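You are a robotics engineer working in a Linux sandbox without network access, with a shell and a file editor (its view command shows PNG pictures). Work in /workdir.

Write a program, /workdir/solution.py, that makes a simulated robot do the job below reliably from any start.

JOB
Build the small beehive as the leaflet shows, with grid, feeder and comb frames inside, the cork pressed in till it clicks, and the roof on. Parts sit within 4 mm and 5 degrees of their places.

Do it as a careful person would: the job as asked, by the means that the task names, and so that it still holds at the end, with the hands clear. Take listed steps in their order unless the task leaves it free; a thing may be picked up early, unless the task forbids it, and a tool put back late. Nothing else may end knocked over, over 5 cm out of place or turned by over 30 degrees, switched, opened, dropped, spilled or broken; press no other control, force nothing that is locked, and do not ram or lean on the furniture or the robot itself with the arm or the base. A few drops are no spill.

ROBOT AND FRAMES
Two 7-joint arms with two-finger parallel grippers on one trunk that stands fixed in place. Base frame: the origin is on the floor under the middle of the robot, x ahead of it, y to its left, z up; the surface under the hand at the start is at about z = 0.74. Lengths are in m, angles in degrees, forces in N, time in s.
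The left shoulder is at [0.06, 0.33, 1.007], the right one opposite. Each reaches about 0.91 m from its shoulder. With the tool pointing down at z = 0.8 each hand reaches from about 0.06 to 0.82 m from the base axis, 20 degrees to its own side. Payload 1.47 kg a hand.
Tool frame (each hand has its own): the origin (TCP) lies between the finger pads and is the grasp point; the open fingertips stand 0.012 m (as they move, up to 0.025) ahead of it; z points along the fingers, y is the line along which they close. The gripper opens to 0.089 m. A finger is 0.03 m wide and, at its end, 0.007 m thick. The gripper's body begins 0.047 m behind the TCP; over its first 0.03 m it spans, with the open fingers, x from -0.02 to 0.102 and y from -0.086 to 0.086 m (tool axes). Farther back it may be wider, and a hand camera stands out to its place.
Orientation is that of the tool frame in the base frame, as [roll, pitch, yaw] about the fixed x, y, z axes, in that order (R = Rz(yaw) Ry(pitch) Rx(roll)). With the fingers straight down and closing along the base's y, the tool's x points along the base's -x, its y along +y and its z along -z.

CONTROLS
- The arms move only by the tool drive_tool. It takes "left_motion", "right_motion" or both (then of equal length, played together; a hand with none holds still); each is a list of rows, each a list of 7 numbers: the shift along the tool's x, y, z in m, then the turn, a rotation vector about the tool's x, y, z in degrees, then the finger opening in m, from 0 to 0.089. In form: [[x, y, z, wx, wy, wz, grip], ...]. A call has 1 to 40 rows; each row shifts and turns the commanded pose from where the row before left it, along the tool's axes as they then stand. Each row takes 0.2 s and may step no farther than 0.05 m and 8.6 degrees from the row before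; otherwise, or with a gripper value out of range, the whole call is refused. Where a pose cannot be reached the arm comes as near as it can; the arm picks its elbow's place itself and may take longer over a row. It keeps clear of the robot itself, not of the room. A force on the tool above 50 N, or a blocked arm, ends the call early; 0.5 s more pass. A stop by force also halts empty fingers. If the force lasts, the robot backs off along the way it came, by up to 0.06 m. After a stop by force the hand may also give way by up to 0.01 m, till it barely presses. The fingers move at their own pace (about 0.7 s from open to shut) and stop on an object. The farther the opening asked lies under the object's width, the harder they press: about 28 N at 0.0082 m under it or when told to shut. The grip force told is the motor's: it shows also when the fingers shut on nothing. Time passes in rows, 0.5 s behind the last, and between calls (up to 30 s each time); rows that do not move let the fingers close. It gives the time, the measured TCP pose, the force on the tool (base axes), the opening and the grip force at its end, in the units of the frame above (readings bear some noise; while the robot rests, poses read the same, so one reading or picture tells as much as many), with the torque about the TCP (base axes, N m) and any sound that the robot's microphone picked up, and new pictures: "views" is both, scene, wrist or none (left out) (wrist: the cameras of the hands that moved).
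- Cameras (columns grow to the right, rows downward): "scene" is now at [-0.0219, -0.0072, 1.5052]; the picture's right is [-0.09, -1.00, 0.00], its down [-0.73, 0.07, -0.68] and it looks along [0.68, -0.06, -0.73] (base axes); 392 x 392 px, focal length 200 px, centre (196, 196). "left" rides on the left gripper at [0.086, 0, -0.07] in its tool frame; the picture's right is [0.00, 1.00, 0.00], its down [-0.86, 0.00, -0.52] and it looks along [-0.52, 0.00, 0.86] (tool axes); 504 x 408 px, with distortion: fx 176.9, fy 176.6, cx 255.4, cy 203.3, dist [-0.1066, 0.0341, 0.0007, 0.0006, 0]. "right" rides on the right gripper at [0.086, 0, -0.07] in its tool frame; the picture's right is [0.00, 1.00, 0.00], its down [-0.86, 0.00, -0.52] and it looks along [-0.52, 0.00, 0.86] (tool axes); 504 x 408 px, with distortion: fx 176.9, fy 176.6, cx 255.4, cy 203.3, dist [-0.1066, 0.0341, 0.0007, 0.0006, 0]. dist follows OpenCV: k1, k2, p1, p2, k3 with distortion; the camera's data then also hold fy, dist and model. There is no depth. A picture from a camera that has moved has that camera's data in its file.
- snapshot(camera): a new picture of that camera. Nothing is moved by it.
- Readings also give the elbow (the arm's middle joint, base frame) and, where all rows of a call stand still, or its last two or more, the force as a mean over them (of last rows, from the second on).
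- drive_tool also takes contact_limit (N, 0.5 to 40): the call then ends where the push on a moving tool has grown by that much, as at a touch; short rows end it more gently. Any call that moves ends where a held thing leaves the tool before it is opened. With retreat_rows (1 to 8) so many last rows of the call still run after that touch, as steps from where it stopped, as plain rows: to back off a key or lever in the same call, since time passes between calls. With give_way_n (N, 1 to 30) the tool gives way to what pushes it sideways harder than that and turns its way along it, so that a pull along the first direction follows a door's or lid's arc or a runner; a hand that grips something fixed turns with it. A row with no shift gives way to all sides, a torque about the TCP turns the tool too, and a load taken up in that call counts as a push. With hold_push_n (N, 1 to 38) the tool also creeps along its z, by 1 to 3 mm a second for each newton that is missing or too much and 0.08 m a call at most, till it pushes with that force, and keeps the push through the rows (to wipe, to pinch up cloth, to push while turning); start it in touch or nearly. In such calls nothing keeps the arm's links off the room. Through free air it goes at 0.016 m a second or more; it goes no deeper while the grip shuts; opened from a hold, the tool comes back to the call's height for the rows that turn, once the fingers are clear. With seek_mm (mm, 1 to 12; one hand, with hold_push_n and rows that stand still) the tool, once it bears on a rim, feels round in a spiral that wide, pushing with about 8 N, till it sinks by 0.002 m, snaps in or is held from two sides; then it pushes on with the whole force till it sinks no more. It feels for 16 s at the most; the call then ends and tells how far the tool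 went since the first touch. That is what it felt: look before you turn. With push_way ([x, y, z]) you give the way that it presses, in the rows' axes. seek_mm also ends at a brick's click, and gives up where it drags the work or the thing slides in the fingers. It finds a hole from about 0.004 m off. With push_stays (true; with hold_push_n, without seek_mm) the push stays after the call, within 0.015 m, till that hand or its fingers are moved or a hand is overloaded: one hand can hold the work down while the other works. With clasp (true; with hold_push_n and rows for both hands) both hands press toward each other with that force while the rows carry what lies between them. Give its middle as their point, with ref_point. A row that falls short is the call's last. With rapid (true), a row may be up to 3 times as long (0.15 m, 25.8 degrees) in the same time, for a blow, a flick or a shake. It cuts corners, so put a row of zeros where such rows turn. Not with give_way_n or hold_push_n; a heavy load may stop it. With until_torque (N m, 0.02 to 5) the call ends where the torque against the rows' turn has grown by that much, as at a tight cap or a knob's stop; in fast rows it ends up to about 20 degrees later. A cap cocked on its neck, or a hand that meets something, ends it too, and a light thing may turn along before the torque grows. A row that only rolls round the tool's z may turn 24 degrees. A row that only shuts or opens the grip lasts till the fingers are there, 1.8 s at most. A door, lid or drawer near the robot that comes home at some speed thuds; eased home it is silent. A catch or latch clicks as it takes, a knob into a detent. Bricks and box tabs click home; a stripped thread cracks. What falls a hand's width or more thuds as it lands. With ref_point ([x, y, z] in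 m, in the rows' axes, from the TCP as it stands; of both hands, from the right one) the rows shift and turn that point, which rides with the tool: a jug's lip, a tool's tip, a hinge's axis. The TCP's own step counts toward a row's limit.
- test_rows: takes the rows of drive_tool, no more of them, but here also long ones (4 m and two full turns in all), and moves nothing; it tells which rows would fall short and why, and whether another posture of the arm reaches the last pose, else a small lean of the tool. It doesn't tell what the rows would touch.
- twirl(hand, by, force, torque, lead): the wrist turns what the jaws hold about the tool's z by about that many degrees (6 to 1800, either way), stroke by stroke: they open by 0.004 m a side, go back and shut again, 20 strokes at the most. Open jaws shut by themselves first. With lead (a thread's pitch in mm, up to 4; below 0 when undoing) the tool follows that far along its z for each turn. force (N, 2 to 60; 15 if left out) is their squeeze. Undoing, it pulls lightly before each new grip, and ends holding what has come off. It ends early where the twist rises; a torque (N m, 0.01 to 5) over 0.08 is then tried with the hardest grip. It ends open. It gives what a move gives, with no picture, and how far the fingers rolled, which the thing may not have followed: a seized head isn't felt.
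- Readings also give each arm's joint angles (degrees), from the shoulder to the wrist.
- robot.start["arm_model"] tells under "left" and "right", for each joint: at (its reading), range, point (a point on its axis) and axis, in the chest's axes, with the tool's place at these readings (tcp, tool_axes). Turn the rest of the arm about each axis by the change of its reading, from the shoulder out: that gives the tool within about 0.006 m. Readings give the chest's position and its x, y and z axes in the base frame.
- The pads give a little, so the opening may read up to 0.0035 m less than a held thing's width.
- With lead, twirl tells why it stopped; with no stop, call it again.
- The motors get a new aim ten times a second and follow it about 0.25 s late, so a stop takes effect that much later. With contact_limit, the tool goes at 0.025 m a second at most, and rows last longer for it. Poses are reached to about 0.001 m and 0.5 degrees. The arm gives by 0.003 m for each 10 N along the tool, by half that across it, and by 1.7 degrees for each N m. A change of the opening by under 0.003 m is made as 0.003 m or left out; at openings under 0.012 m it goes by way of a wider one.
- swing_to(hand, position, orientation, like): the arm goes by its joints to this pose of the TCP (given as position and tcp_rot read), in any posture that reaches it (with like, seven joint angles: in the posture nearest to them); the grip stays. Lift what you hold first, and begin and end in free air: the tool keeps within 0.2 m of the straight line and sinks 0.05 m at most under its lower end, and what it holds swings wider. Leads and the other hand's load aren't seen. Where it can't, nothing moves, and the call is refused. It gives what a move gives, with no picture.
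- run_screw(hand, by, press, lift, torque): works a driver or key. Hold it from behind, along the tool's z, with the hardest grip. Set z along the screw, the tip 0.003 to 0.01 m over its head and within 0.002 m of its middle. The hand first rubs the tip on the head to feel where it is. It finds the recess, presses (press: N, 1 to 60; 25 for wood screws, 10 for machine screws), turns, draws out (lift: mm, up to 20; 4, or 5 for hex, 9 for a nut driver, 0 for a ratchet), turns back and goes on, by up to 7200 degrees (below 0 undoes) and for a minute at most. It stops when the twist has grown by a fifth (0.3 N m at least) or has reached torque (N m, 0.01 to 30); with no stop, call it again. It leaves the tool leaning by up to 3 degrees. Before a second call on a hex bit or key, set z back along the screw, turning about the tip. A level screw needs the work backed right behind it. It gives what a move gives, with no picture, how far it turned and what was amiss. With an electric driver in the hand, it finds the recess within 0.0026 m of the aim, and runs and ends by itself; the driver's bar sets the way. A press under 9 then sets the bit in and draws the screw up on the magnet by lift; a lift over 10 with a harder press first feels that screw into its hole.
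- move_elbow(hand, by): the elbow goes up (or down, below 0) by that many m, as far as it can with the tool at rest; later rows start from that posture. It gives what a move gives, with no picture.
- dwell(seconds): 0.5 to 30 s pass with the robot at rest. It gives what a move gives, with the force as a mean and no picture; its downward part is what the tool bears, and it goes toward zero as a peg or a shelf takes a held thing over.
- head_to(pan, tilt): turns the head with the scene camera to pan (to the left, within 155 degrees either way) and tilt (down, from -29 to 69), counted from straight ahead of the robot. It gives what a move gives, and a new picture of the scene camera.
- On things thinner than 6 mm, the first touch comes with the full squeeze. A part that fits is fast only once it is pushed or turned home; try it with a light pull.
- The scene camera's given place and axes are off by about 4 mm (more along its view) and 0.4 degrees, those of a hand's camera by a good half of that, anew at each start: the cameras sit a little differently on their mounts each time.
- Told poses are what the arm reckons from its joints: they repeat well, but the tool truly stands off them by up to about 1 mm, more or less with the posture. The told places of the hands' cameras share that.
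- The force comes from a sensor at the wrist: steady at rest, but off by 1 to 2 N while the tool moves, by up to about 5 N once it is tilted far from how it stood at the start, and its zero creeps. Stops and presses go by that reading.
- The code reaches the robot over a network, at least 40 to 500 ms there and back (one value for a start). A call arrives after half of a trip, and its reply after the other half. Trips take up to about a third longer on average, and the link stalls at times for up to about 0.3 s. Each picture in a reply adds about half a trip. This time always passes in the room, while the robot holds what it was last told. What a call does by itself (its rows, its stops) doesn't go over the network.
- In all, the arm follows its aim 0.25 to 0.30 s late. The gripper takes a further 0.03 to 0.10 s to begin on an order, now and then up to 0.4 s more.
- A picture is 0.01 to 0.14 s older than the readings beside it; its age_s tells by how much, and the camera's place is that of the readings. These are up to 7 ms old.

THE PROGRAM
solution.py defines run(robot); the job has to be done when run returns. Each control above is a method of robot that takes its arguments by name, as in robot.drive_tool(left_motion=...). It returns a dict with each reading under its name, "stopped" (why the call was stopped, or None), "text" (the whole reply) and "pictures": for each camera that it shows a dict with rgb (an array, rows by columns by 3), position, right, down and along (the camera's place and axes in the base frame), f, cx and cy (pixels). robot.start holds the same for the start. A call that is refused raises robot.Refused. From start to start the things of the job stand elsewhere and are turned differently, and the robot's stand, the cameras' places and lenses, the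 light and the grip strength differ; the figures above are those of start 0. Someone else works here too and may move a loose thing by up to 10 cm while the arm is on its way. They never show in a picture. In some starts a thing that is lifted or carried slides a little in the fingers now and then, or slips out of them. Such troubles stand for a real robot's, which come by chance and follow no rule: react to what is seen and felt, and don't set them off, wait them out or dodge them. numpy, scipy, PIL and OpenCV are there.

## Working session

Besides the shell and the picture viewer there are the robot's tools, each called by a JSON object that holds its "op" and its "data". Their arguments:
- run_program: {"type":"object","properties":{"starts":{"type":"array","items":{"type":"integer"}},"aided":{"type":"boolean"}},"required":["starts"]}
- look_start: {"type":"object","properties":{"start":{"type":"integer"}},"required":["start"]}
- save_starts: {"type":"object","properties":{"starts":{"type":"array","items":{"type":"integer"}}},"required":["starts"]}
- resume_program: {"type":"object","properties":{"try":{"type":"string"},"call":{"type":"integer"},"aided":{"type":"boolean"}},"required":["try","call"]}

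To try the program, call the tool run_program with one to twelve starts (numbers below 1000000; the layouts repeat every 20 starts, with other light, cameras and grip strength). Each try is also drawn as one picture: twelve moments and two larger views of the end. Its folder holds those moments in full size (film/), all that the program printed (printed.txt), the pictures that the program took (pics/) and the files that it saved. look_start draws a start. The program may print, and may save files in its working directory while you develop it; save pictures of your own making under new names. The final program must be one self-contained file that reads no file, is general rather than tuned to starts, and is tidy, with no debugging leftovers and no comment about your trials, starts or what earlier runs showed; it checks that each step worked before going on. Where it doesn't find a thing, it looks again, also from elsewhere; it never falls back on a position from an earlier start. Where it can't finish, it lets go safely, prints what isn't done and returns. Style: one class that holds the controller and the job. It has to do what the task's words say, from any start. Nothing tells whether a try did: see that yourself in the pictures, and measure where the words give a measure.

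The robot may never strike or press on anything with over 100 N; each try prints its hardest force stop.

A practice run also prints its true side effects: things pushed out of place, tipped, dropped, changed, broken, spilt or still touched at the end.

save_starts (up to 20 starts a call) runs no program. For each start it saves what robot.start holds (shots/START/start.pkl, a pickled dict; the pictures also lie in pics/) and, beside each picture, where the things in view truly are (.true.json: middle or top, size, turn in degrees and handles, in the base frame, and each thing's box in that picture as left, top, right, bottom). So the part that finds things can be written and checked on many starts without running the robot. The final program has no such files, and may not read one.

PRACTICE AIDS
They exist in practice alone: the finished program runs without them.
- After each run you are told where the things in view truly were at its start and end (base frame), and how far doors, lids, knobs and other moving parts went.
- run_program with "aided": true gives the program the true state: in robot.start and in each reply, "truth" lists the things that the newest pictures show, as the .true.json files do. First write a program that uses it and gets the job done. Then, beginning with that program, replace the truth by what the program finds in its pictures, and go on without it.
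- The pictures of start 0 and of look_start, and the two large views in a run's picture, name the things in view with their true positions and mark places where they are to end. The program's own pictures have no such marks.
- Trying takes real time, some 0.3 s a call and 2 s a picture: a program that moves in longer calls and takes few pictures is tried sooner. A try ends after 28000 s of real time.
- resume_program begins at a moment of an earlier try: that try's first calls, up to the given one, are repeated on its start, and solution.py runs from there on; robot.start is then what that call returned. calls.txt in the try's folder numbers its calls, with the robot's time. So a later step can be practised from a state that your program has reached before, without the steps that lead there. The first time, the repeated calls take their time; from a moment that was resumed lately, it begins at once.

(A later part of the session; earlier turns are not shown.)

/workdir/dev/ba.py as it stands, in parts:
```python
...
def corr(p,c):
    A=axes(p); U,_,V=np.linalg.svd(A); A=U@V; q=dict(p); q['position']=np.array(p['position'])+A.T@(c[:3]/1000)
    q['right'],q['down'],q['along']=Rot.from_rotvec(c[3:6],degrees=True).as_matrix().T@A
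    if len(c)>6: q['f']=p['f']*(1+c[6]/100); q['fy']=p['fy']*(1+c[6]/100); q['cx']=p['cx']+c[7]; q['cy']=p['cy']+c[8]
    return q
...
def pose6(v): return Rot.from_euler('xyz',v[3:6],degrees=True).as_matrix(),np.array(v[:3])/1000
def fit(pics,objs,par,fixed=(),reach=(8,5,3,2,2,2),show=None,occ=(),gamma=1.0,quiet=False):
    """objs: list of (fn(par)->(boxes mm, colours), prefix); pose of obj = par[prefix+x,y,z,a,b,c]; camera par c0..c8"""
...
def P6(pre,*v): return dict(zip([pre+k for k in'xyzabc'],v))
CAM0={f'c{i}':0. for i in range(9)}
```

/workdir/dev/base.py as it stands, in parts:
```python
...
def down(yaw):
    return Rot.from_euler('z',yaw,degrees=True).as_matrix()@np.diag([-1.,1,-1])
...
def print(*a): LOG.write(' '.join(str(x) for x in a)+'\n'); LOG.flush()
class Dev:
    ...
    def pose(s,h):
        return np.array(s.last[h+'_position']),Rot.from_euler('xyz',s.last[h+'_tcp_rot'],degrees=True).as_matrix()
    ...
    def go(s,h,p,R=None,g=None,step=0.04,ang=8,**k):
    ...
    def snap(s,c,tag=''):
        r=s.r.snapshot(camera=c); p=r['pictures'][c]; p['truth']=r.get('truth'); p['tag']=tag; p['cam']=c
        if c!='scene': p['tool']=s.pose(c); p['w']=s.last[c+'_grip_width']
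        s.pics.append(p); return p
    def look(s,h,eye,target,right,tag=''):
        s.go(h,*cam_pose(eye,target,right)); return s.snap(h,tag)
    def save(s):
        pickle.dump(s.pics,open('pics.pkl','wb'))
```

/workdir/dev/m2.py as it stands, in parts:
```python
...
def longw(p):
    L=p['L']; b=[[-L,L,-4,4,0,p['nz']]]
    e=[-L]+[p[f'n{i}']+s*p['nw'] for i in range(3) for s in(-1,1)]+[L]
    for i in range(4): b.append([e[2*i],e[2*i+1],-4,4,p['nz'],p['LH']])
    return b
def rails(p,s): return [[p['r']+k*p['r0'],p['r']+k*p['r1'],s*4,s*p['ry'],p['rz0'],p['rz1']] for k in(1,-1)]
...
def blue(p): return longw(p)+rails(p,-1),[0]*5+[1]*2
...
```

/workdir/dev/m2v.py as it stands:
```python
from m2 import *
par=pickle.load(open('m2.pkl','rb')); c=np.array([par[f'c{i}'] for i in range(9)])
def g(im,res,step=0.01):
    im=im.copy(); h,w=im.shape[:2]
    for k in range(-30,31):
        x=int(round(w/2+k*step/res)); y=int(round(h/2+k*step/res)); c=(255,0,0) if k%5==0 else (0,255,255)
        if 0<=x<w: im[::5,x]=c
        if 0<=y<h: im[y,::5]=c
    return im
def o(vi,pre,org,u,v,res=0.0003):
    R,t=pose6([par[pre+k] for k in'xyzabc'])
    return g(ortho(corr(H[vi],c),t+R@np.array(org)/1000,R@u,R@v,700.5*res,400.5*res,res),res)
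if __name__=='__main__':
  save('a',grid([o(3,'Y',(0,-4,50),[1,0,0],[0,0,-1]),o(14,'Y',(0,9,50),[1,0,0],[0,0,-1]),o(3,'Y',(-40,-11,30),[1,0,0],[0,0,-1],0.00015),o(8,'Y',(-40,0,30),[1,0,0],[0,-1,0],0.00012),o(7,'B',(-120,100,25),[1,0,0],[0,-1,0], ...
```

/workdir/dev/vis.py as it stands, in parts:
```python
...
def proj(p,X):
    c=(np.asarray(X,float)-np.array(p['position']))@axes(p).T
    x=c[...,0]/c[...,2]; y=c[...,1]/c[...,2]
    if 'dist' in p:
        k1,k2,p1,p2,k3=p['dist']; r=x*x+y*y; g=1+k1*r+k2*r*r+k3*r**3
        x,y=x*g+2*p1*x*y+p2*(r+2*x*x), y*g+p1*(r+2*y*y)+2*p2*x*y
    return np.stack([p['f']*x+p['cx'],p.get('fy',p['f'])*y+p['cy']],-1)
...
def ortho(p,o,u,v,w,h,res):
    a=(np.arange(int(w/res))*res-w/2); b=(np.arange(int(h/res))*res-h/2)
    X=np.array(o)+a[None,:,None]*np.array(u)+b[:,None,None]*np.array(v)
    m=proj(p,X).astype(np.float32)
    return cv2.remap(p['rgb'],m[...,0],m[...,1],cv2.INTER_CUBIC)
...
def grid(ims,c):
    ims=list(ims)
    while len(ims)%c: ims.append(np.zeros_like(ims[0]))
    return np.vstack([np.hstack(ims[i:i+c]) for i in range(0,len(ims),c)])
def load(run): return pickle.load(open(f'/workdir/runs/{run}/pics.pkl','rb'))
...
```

View /workdir/view/a.png

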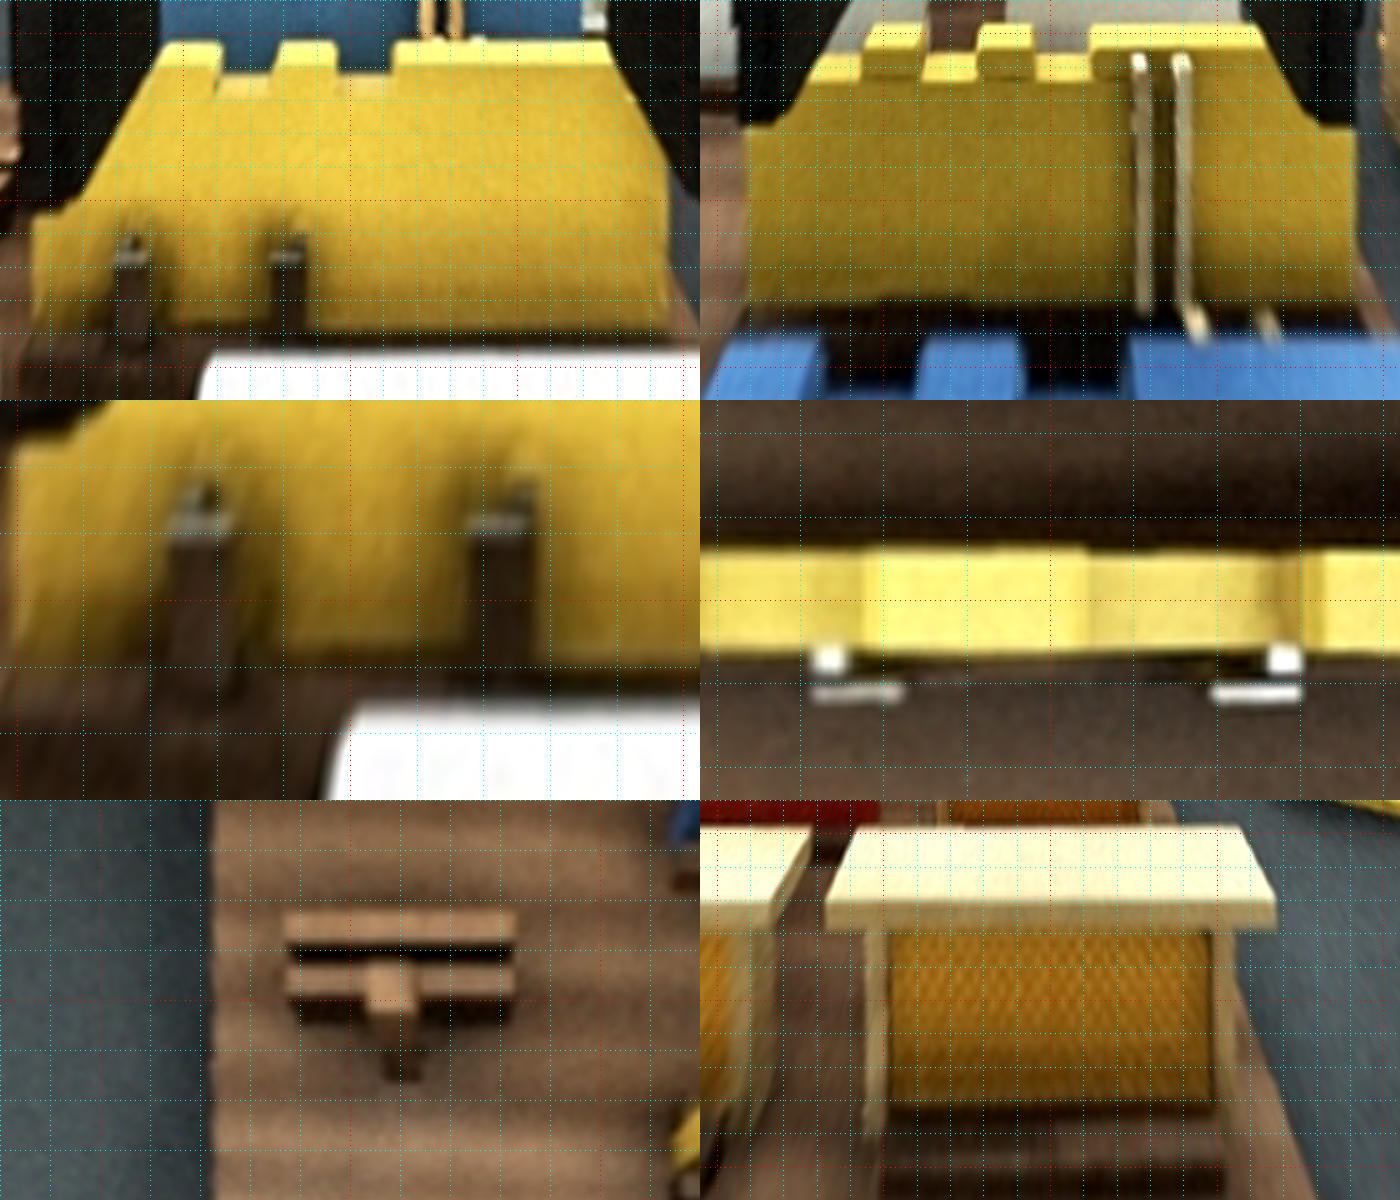

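```bash
cd /workdir/dev && cat > m3.py <<'E'
from m2 import *
par=pickle.load(open('m2.pkl','rb'))
def white(p): return [[-p['wl'],p['wl'],-p['wt'],p['wt'],0,p['wh']]],[0]
def board(p):
    b=[[-p['bx'],p['bx'],-p['by'],p['by'],0,p['bh']]]
    for x,y,l,t in ((74,0,p['s1'],p['t1']),(-74,0,p['s1'],p['t1']),(40,70,p['s2'],p['t2']),(40,135,p['s2'],p['t2']),(-74,-66,p['s3'],p['t3']),(74,-66,p['s4'],p['t4']),(74,-132,p['s4'],p['t4']),(-74,-132,p['s4'],p['t4']),(p['kx'],p['ky'],p['s5'],p['t5'])):
        for s in(1,-1): b.append([x-l,x+l,y+s*t,y+s*(t+p['sw']),p['bh'],p['sh']])
    b.append([p['kx']-p['pw'],p['kx']+p['pw'],p['py0'],p['py1'],p['bh'],p['ph']])
    return b,[0]*len(b)
def yellow(p):
    b=longw(p)+rails(p,1)
    for s in(1,-1):
        b+=[[p['e']+s*p['e0'],p['e']+s*p['e1'],-4,-p['ey0'],p['ez0'],p['ez1']],[p['e']+s*p['e2'],p['e']+s*p['e1'],-p['ey0'],-p['ey1'],p['ez0'],p['ez2']]]
    return b,[0]*5+[1]*2+[2]*4
def frame(p): return [[-p['fl'],p['fl'],-p['ft'],p['ft'],p['fz'],p['fh']]]+[[s*p['fl2'],s*p['fl3'],-p['ft2'],p['ft2'],0,p['fz']] for s in(1,-1)]+[[-p['fl3'],p['fl3'],-p['ft3'],p['ft3'],0,p['fz']]],[0,0,0,1]
par.update(wh=90,LH=90,bh=14,s1=50,s2=80,s3=50,s4=50,s5=22,t1=4.5,t2=4.5,t3=3.5,t4=5.5,t5=2,sw=6,sh=26,kx=-110,ky=109,pw=4,py0=88,py1=96,ph=63,r=38,r0=4,r1=8,e=-40,e0=23.5,e1=27.5,e2=17.5,ey0=9,ey1=11,ez0=14,ez1=40,ez2=40,fl3=50,ft2=5,ft3=3,gh=89,fh=82,fz=74,nz=80,c2=-3,c1=-1.3)
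O=[(board,'B'),(white,'W'),(white,'V'),(yellow,'Y'),(blue,'U'),(gridp,'G'),(frame,'F'),(frame,'E'),(frame,'D')]
fit(H,O,par,fixed=fx+['LH'],reach=(3,2,2,1.5,1.5))
pickle.dump(par,open('m3.pkl','wb'))
cl={k:par[k] for k in CAM0}
E
python3 m3.py | cut -c1-700; cat > m4.py <<'E'
from ba import *
P=load('005_start1')
C=dict(CAM0,c0=1.11,c1=1.7,c2=2.65,c3=0.14,c4=0.2,c5=0.35)
def feeder(p):
    x,y,t,h=p['fx'],p['fy'],p['t'],p['h']
    return [[-x,x,-y,y,0,p['l']],[-x,-x+t,-y,y,p['l'],h],[x-t,x,-y,y,p['l'],h],[-x,x,-y,-y+t,p['l'],h],[-x,x,y-t,y,p['l'],h],[-p['hx'],p['hx'],-p['hy'],p['hy'],p['h0'],p['h1']]],[0]*6
par=dict(fx=27,fy=47,t=3,h=55,l=15,hx=24,hy=4,h0=30,h1=84,**C,**P6('F',336,-45,740,0,0,177))
H=[p for p in P if p['tag']=='bee feeder']+[P[2],P[6],P[7],P[1]]
fit(H,[(feeder,'F')],par,fixed=list(C)+['Fz','Fa','Fb'],reach=(6,5,3,2,2),show=('a',[0,1,2],3,(500,400),3))
def cover(p): return [[-p['X'],p['X'],-p['y'],p['y'],0,p['h']],[-p['x'],p['x'],p['y'],p['Y'],0,p['h']],[-p['x'],p['x'],-p['y'],-p['Y'],0,p['h']]],[0]*3
par=dict(X=106,Y=66,x=87,y=47,h=6,**C,**P6('F',416,-376,740,0,0,-89))
H=[p for p in P if p['tag']=='inner cover'][:2]+[P[4],P[10],P[15],P[16]]
fit(H,[(cover,'F')],par,fixed=list(C)+['Fz','Fa','Fb'],reach=(6,5,3,2,2))
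c=np.array(list(C.values())); R,t=pose6([par['F'+k] for k in'xyzabc'])
from m2v import g
ims=[g(ortho(corr(p,c),t+R@np.array(o)/1000,R[:,0],-R[:,1],0.05005,0.04005,0.0001),0.0001) for p,o in((P[15],(0,0,26)),(P[15],(65,0,6)),(P[10],(65,0,6)))]
k=[p for p in P if p['tag']=='cork']
ims+=[g(ortho(corr(p,c),[0.308,-0.226,0.764],[0,-1,0],[-1,0,0],0.05005,0.04005,0.0001),0.0001) for p in (k[0],P[9])]
ims+=[g(ortho(corr(k[0],c),[0.308,-0.226,0.752],[0,-1,0],[-0.83,0,-0.55],0.05005,0.04005,0.0001),0.0001)]
a=cv2.imread('../view/a.png')[...,::-1]
ims2=[]
def gate(p): return [[-p['X'],p['X'],-p['t'],p['t'],0,p['H']],[-p['k'],p['k'],-p['ky'],-p['t'],p['z0'],p['z1']]],[0,0]
for s,init in ((1,None),(6,None)):
    Q=load(f'004_start{s}'); gt=[t for t in Q[0]['truth'] if 'gate' in t['name']][0]
    best=None
    geo=dict(X=22,t=2,H=66,k=10,ky=22,z0=48,z1=64)
    for R0 in ([Rot.from_euler('x',66,degrees=True)] if s==6 else [Rot.from_euler('yx',[sg*90,31],degrees=True) for sg in(1,-1)]):
        for yw in range(0,360,4):
            Rr=Rot.from_euler('z',yw,degrees=True)*R0
            V=np.array([[x,y,z] for b in gate(geo)[0] for x in b[:2] for y in b[2:4] for z in b[4:]],float)
            tt=np.array(gt['centre'])*1000-Rr.apply([0,-10,33]); sc=0
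            for p in Q[1:9:2]:
                m=np.zeros(p['rgb'].shape[:2],np.uint8); uv=proj(p,(Rr.apply(V)+tt)/1000).astype(np.int32)
                for j in(0,8): cv2.fillConvexPoly(m,cv2.convexHull(uv[j:j+8]),1)
                im=p['rgb'].astype(int); gm=(im[...,1]>1.4*im[...,0])&(im[...,1]>1.3*im[...,2]); sc+=(2*gm[m>0]-1).sum()
            if best is None or sc>best[0]: best=(sc,*tt,*Rr.as_euler('xyz',degrees=True))
    par=dict(**geo,**CAM0,**P6('G',*best[1:]))
    fit(Q[:9],[(gate,'G')],par,fixed=list(geo)+['c6','c7','c8','Gz','c5'],reach=(6,4,3))
    fit(Q[:9],[(gate,'G')],par,fixed=['c6','c7','c8','Gz','c5'],reach=(3,2,2,1.5))
save('a',np.vstack([a,grid(ims,3)]))
E
python3 m4.py
```

```text
n 21874 med 0.207 wl=54.89 wt=4.16 bx=149.45 by=164.85 L=94.64 nz=79.71 n0=-67.77 n1=-32.09 n2=3.96 nw=8.94 r=36.42 r0=5.97 r1=5.97 ry=9.04 rz0=16.57 rz1=87.61 gl=57.16 gt=2.97 gh=88.99 fl=66.14 ft=8.19 fz=73.95 fh=82.11 fl2=56.50 ft2=4.18 c0=1.11 c1=-1.37 c2=-2.96 c3=-0.38 c4=0.05 c5=0.08 Bx=500.60 By=215.43 Bc=-91.28 Wx=499.15 Wy=141.76 Wc=-91.29 Vx=502.64 Vy=289.54 Vc=-91.31 Yx=569.93 Yy=173.95 Yc=-91.36 Ux=634.90 Uy=172.43 Uc=-91.35 Gx=436.49 Gy=291.11 Gc=-91.33 Fx=433.02 Fy=143.21 Fc=-91.43 Ex=366.88 Ey=144.71 Ec=-91.38 Dx=370.32 Dy=292.68 Dc=-91.27 wh=88.36 bh=14.52 s1=54.60 s2=82.55 s3=54.00 s4=49.08 s5=22.56 t1=4.02 t2=3.80 t3=3.90 t4=5.35 t5=0.21 sw=6.39 sh=25.77 kx=-110.24 ky=109.9
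n 3090 med 0.37 fx=24.22 fy=44.43 t=0.11 h=60.00 l=0.97 hx=24.84 hy=4.00 h0=45.96 h1=83.84 Fx=335.18 Fy=-45.84 Fc=176.40
n 1459 med 0.221 X=105.43 Y=65.62 x=87.58 y=47.62 h=7.67 Fx=415.49 Fy=-375.74 Fc=-88.91
n 992 med 0.233 c0=-0.22 c1=-0.84 c2=-4.48 c3=-0.42 c4=0.46 Gx=435.93 Gy=382.70 Ga=89.09 Gb=57.85 Gc=-149.50
n 1005 med 0.156 X=21.88 t=1.62 H=66.19 k=8.82 ky=21.83 z0=48.08 z1=65.85 c0=-0.39 c1=-0.69 c2=-3.99 c3=-0.31 c4=0.51 Gx=436.01 Gy=382.45 Ga=89.23 Gb=57.67 Gc=-149.47
n 998 med 0.211 c0=-1.83 c1=2.37 c2=-4.33 c3=0.45 c4=0.88 Gx=616.98 Gy=405.49 Ga=65.51 Gb=0.09 Gc=-166.47
n 1322 med 0.118 X=22.41 t=0.00 H=67.08 k=9.00 ky=23.45 z0=48.01 z1=66.77 c0=-2.18 c1=0.60 c2=-5.50 c3=0.12 c4=0.99 Gx=617.33 Gy=404.08 Ga=66.20 Gb=0.13 Gc=-166.43
```

View /workdir/view/a.png

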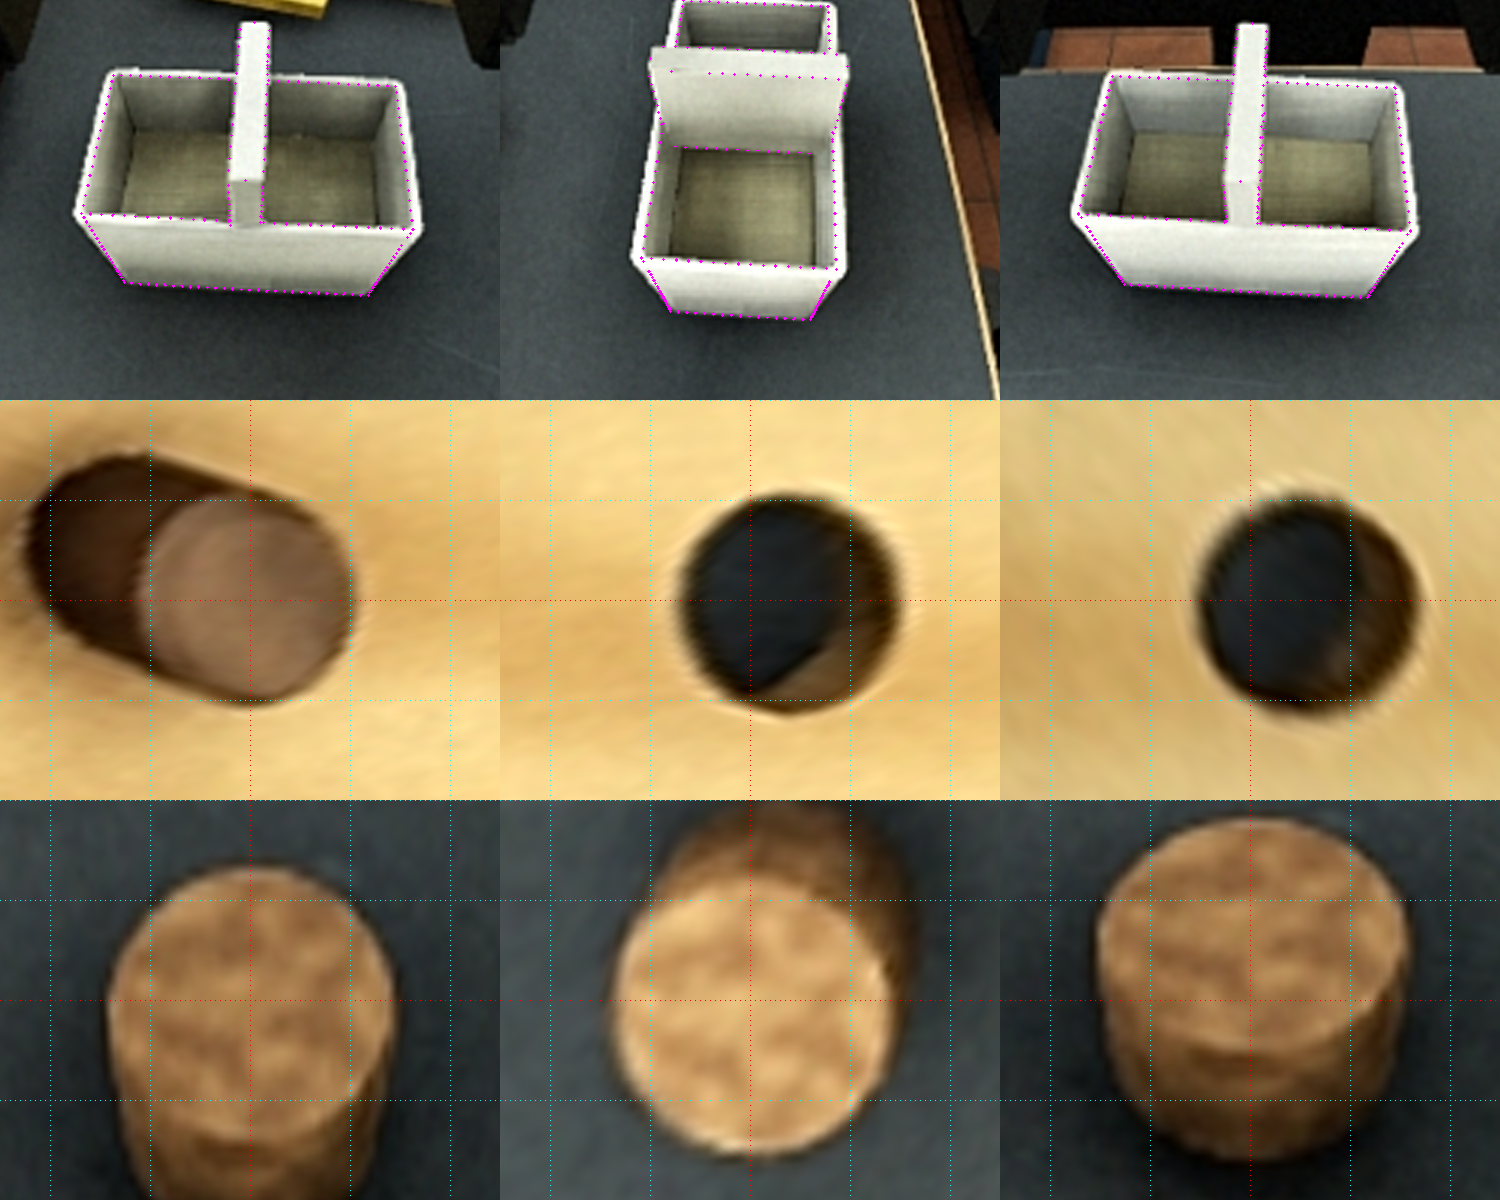

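```bash
cd /workdir && python3 -c "
import pickle; p=pickle.load(open('dev/m3.pkl','rb')); print({k:round(float(p[k]),1) for k in list(p)[-16:]})"
cat > dev/e4.py <<'E'
def run(robot):
    d=Dev(robot)
    T={t['name']:t for t in robot.start['truth']}
    def at(n,x,y,z):
        t=T[n]; a=np.radians(t['yaw']); c=t['centre']
        return np.array([c[0]+x*np.cos(a)-y*np.sin(a),c[1]+x*np.sin(a)+y*np.cos(a),z])
    hy=T['hive floor']['yaw']+90
    for k in range(4):
        d.go('right',at('hive roof',0,0,0.95),down(-60*k),g=0.089); d.snap('right','roof')
    p=at('hive floor',0.102,-0.047,0.865)
    d.go('right',p+[0,0,0.07],down(hy-90),g=0.05)
    d.go('right',p); d.go('right',p,g=0.0); print(d.last['text'])
    d.snap('right','post')
    for i in range(4):
        d.go('right',p+[-0.02*(i+1),0,0],step=0.005,contact_limit=15); print(d.last['right_moment'])
    d.go('right',d.cmd['right'][0],g=0.05)
    d.go('right',d.cmd['right'][0]+[0,0,0.1])
    by=T['panel board']['yaw']+90
    p=at('panel board',-0.11,0.092,0.795)
    d.go('left',p+[0,0,0.1],down(by+90),g=0.03)
    d.go('left',p); d.go('left',p,g=0.0); d.snap('left','post')
    for i in range(2):
        d.go('left',p+[-0.01*(i+1),0,0],step=0.005,contact_limit=15); print(d.last['left_moment'])
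    d.go('left',d.cmd['left'][0],g=0.03)
    d.go('left',d.cmd['left'][0]+[0,0,0.15])
    d.go('left',[0.42,0.14,1.05],down(90),g=0.089)
    d.go('right',[0.42,-0.2,1.05],down(-180))
    d.go('right',[0.42,-0.2,1.05],down(-270))
    d.look('right',[0.42,-0.13,1.08],[0.42,0.14,1.17],[-1,0,0],'hand')
    for yw,g in ((90,0.089),(90,0.0),(135,0.0),(180,0.0),(180,0.02),(180,0.044),(180,0.065),(180,0.089),(270,0.089),(270,0.02)):
        d.go('left',[0.42,0.14,1.05],down(yw),g=g); d.go('left',[0.42,0.14,1.05]); p=d.snap('right','hand'); p['other']=d.pose('left'); p['ow']=g
        d.snap('left','self')
    print(robot.test_rows(left_motion=[[0.0,0,0.05,0,0,0,0.02],[0,0,0,0,0,-170,0.02],[0.5,0.5,0,0,0,0,0.02]]))
    d.save()
E
cat dev/base.py dev/e4.py > solution.py
```

```text
{'ky': 110.0, 'pw': 3.6, 'py0': 85.6, 'py1': 97.6, 'ph': 62.2, 'e': -40.0, 'e0': 23.9, 'e1': 27.7, 'e2': 17.6, 'ey0': 9.1, 'ey1': 11.0, 'ez0': 14.4, 'ez1': 39.9, 'ez2': 38.7, 'fl3': 50.3, 'ft3': 0.3}
```

{"op": "run_program", "data": {"starts": [18], "aided": true}}

```text
start 18: the program ran to its end; ended at 69 s after 72 calls; force stops 0; side effects: none; picture: runs/006_start18/film.png
truly, at the start (base frame, m): hive floor middle [0.583, -0.156, 0.807], turned 82.0 degrees; yellow hive wall middle [0.584, 0.11, 0.8], turned -90.0 degrees; blue hive wall middle [0.648, 0.11, 0.8], turned -90.0 degrees; white hive wall middle [0.515, 0.224, 0.8], turned -90.0 degrees; white hive wall middle [0.515, 0.076, 0.8], turned -90.0 degrees; red queen grid middle [0.449, 0.224, 0.799], turned -90.0 degrees; comb frame middle [0.449, 0.076, 0.796], turned -90.0 degrees; comb frame middle [0.383, 0.224, 0.796], turned -90.0 degrees; comb frame middle [0.383, 0.076, 0.796], turned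 -90.0 degrees; green entrance gate middle [0.652, 0.337, 0.745], turned -127.0 degrees; bee feeder middle [0.33, -0.098, 0.782], turned -177.0 degrees; inner cover middle [0.396, -0.374, 0.753], turned -90.0 degrees; hive roof middle [0.621, -0.448, 0.775], turned -95.0 degrees; cork middle [0.427, -0.19, 0.752], turned 92.0 degrees; panel board middle [0.515, 0.15, 0.771], turned -90.0 degrees
truly, at the end (base frame, m): hive floor middle [0.504, -0.156, 0.807], turned 83.0 degrees; yellow hive wall middle [0.577, 0.111, 0.8], turned -89.0 degrees; blue hive wall middle [0.641, 0.112, 0.8], turned -89.0 degrees; white hive wall middle [0.506, 0.223, 0.8], turned -89.0 degrees; white hive wall middle [0.509, 0.075, 0.8], turned -89.0 degrees; red queen grid middle [0.44, 0.221, 0.799], turned -89.0 degrees; comb frame middle [0.443, 0.074, 0.796], turned -89.0 degrees; comb frame middle [0.374, 0.22, 0.796], turned -89.0 degrees; comb frame middle [0.377, 0.072, 0.796], turned -89.0 degrees; green entrance gate middle [0.652, 0.339, 0.745], turned -124.0 degrees; bee feeder middle [0.33, -0.098, 0.782], turned -177.0 degrees; inner cover middle [0.396, -0.374, 0.753], turned -90.0 degrees; hive roof middle [0.621, -0.448, 0.775], turned -95.0 degrees; cork middle [0.395, -0.186, 0.752], turned 94.0 degrees; panel board middle [0.507, 0.149, 0.771], turned -89.0 degrees
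```

```bash
cd /workdir/dev && grep -v "^left_\|^right_\|^chest\|^head\|^time" ../runs/006_start18/log.txt | sed -n '7,34p' | cut -c1-140 | sed 's/ at \[[^]]*\]//'; grep grasp_force ../runs/006_start18/log.txt | head -2; tail -4 ../runs/006_start18/log.txt | grep -v "^left t" | cut -c1-1200; python3 - <<'E'
from vis import *
P=load('006_start18')
a=[p['rgb'][0:330,100:400] for p in P if p['tag']=='hand'][1:]
b=[p['rgb'][150:370,105:405] for p in P if p['tag']=='self'][3:8]
save('a',np.vstack([grid(a,5),grid(b,5)]))
E
```

```text
right t 14.7 err [-0.1  0.4 -1.1] [-0.1  0.2 -0. ] F [-0.6, -1.0, -0.1] w 0.0259 None [172.8, -51.1, -129.6, 75
right joints allow a turn about the tool's z of: [30.0, -330.0]
right t 16.4 err [-0.1  0.1 -1.4] [-0.1  0.   0.3] F [1.1, 0.4, 0.0] w 0.0259 None [169.8, -48.0, -127.9, 82.3,
[0.02, -0.13, 0.15]
right t 18.0 err [-0.2 -0.2 -1.2] [-0.1  0.1  0.2] F [0.9, 0.3, 0.0] w 0.0259 None [167.1, -45.1, -126.3, 88.2,
[-0.04, -0.08, 0.17]
right t 19.4 err [-0.6  0.4 -1.6] [-0.1  0.1  0.3] F [1.3, 0.3, -0.1] w 0.0259 None [164.7, -42.5, -124.6, 93.8
[0.03, -0.1, 0.15]
right t 21.0 err [-0.3 -0.1 -1.4] [-0.1  0.1  0.3] F [0.7, -0.3, 0.0] w 0.0259 None [163.0, -39.1, -124.0, 98.9
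[-0.05, -0.09, 0.21]
right t 22.1 err [-0.4 -0.2 -0.5] [-0.1  0.1 -0.2] F [0.1, 0.2, -0.1] w 0.0496 None [163.0, -39.0, -124.0, 98.8
right t 23.3 err [-0.6 -0.1 -0.6] [-0.1  0.  -0.2] F [0.0, -0.2, 0.0] w 0.0496 None [160.7, -33.3, -117.9, 90.7
left t 26.4 err [-0.4  0.9 -0.6] [ 0.   0.2 -0.1] F [-0.2, 0.2, -0.4] w 0.0301 None [26.8, 20.9, -22.1, 103.8, 9.2
left t 27.6 err [2.8 1.  3.8] [-0.  -0.4 -0.2] F [0.8, 0.5, 6.9] w 0.0304 None [25.9, 30.0, -20.6, 108.0, 14.6, 44
left joints allow a turn about the tool's z of: [130.0, -300.0]
left t 28.4 err [-0.6  0.4  4.9] [-0.  -0.   0.1] F [-5.1, 1.2, 16.2] w 0.008 None [26.3, 29.3, -20.8, 108.8, 14.4
left joints allow a turn about the tool's z of: [130.0, -300.0]
left t 30.0 err [9.3 0.4 4.9] [-0.  -0.3 -0. ] F [1.0, -0.2, 1.5] w 0.008 stopped in row 3 (left hand): the force 
left joints allow a turn about the tool's z of: [130.0, -300.0]
stopped in row 3 (left hand): the force on the tool changed by as much as was asked; the commanded pose now lies on the row's line, as far a
[-0.02, 0.15, -0.04]
left t 31.4 err [6.3 2.5 5.2] [-0.2 -0.4  0.6] F [10.1, 2.0, 3.1] w 0.0083 None [26.6, 26.7, -20.7, 113.1, 13.9, 4
left joints allow a turn about the tool's z of: [130.0, -300.0]
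[-0.05, 0.34, 0.21]
left t 32.8 err [ 0.1  0.1 -0.2] [-0.1  0.1 -0.2] F [-0.3, 0.0, 0.1] w 0.0296 None [26.4, 26.8, -20.5, 112.9, 13.9
left t 34.2 err [-6.3 -2.1 -5.6] [-0.   0.1 -0.7] F [-0.3, 0.2, -0.5] w 0.0296 None [28.0, 12.9, -22.3, 106.0, 5.7
left joints allow a turn about the tool's z of: [90.0, -290.0]
left t 36.0 err [ 0.7 -0.9  0.1] [0.4 0.2 0. ] F [0.0, 0.0, -0.5] w 0.0883 None [38.9, -13.8, -9.6, 117.4, -2.6, 7
left_grasp_force: 0.1
right_grasp_force: 27.8
{'stopped': None, 'text': 'left hand would fall short: row 2, 3 (row 2: joint 7 at its end (1 is at the shoulder); short by 0.001 m and 49.0 degrees; another posture of the arm reaches the last pose)', 'left hand would fall short': 'row 2, 3 (row 2: joint 7 at its end (1 is at the shoulder); short by 0.001 m and 49.0 degrees; another posture of the arm reaches the last pose)', 'truth': [{'name': 'hive floor', 'centre': [0.504, -0.156, 0.807], 'size': [0.23, 0.18, 0.135], 'yaw': 83.0, 'tilt': 0, 'foot_top_z': [0.74, 0.875]}, {'name': 'yellow hive wall', 'centre': [0.577, 0.111, 0.8], 'size': [0.189, 0.02, 0.09], 'yaw': -89.0, 'tilt': 0, 'foot_top_z': [0.755, 0.845]}, {'name': 'blue hive wall', 'centre': [0.641, 0.112, 0.8], 'size': [0.189, 0.013, 0.09], 'yaw': -89.0, 'tilt': 0, 'foot_top_z': [0.755, 0.845]}, {'name': 'white hive wall', 'centre': [0.506, 0.223, 0.8], 'size': [0.11, 0.008, 0.09], 'yaw': -89.0, 'tilt': 0, 'foot_top_z': [0.755, 0.845]}, {'name': 'white hive wall', 'centre': [0.509, 0.075, 0.8], 'size': [0.11, 0.008, 0.09], 'yaw': -89.0, 'tilt': 0, 'foot_top_z': [0.755, 0.845]}, {'name': 'red queen grid', 'centre': [0.44, 0.221, 0.799], 'size': [0.114, 0.006, 0.089], 'ya
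```

View /workdir/view/a.png

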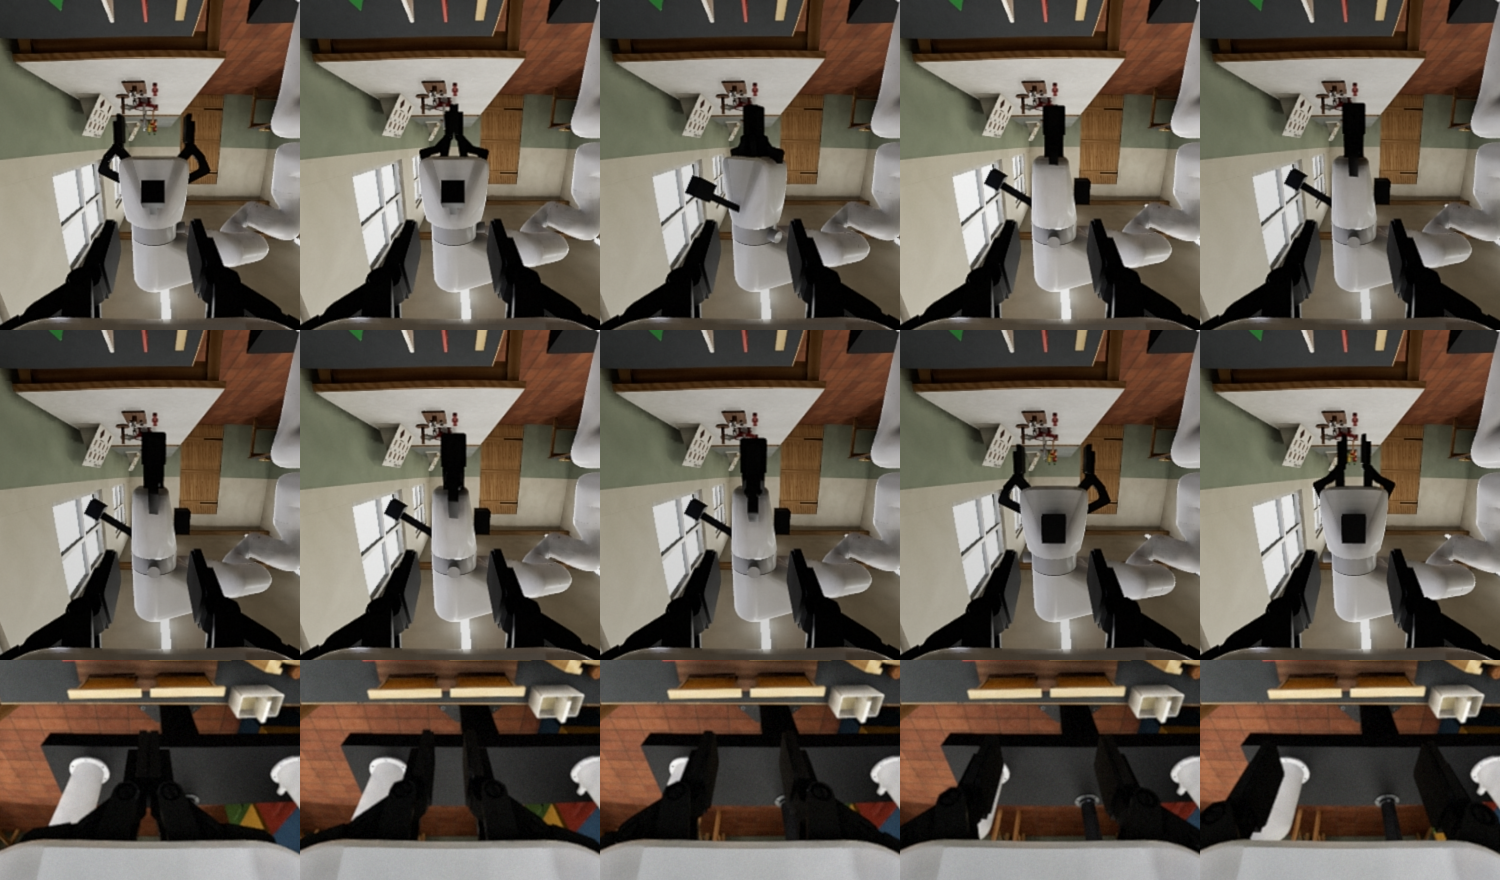

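```bash
cd /workdir/dev && python3 - <<'E'
from vis import *
def g(im,res,step=0.01):
    im=im.copy(); h,w=im.shape[:2]
    for k in range(-30,31):
        x=int(round(w/2+k*step/res)); y=int(round(h/2+k*step/res)); c=(255,0,0) if k%5==0 else (0,255,255)
        if 0<=x<w: im[::4,x]=c
        if 0<=y<h: im[y,::4]=c
    return im
P=load('006_start18')
H=[p for p in P if p['tag']=='hand'][1:]
ims=[]
for i,ax in((0,1),(1,1),(9,1),(3,0),(5,0),(7,0)):
    p=H[i]; t,R=p['other']; p['rgb']=((p['rgb']/255)**0.6*255).astype(np.uint8)
    ims.append(g(ortho(p,t-0.1*R[:,2],R[:,ax],R[:,2],0.2402,0.3002,0.0005),0.0005))
save('a',grid(ims,3))
E
```

```text
(no output)
```

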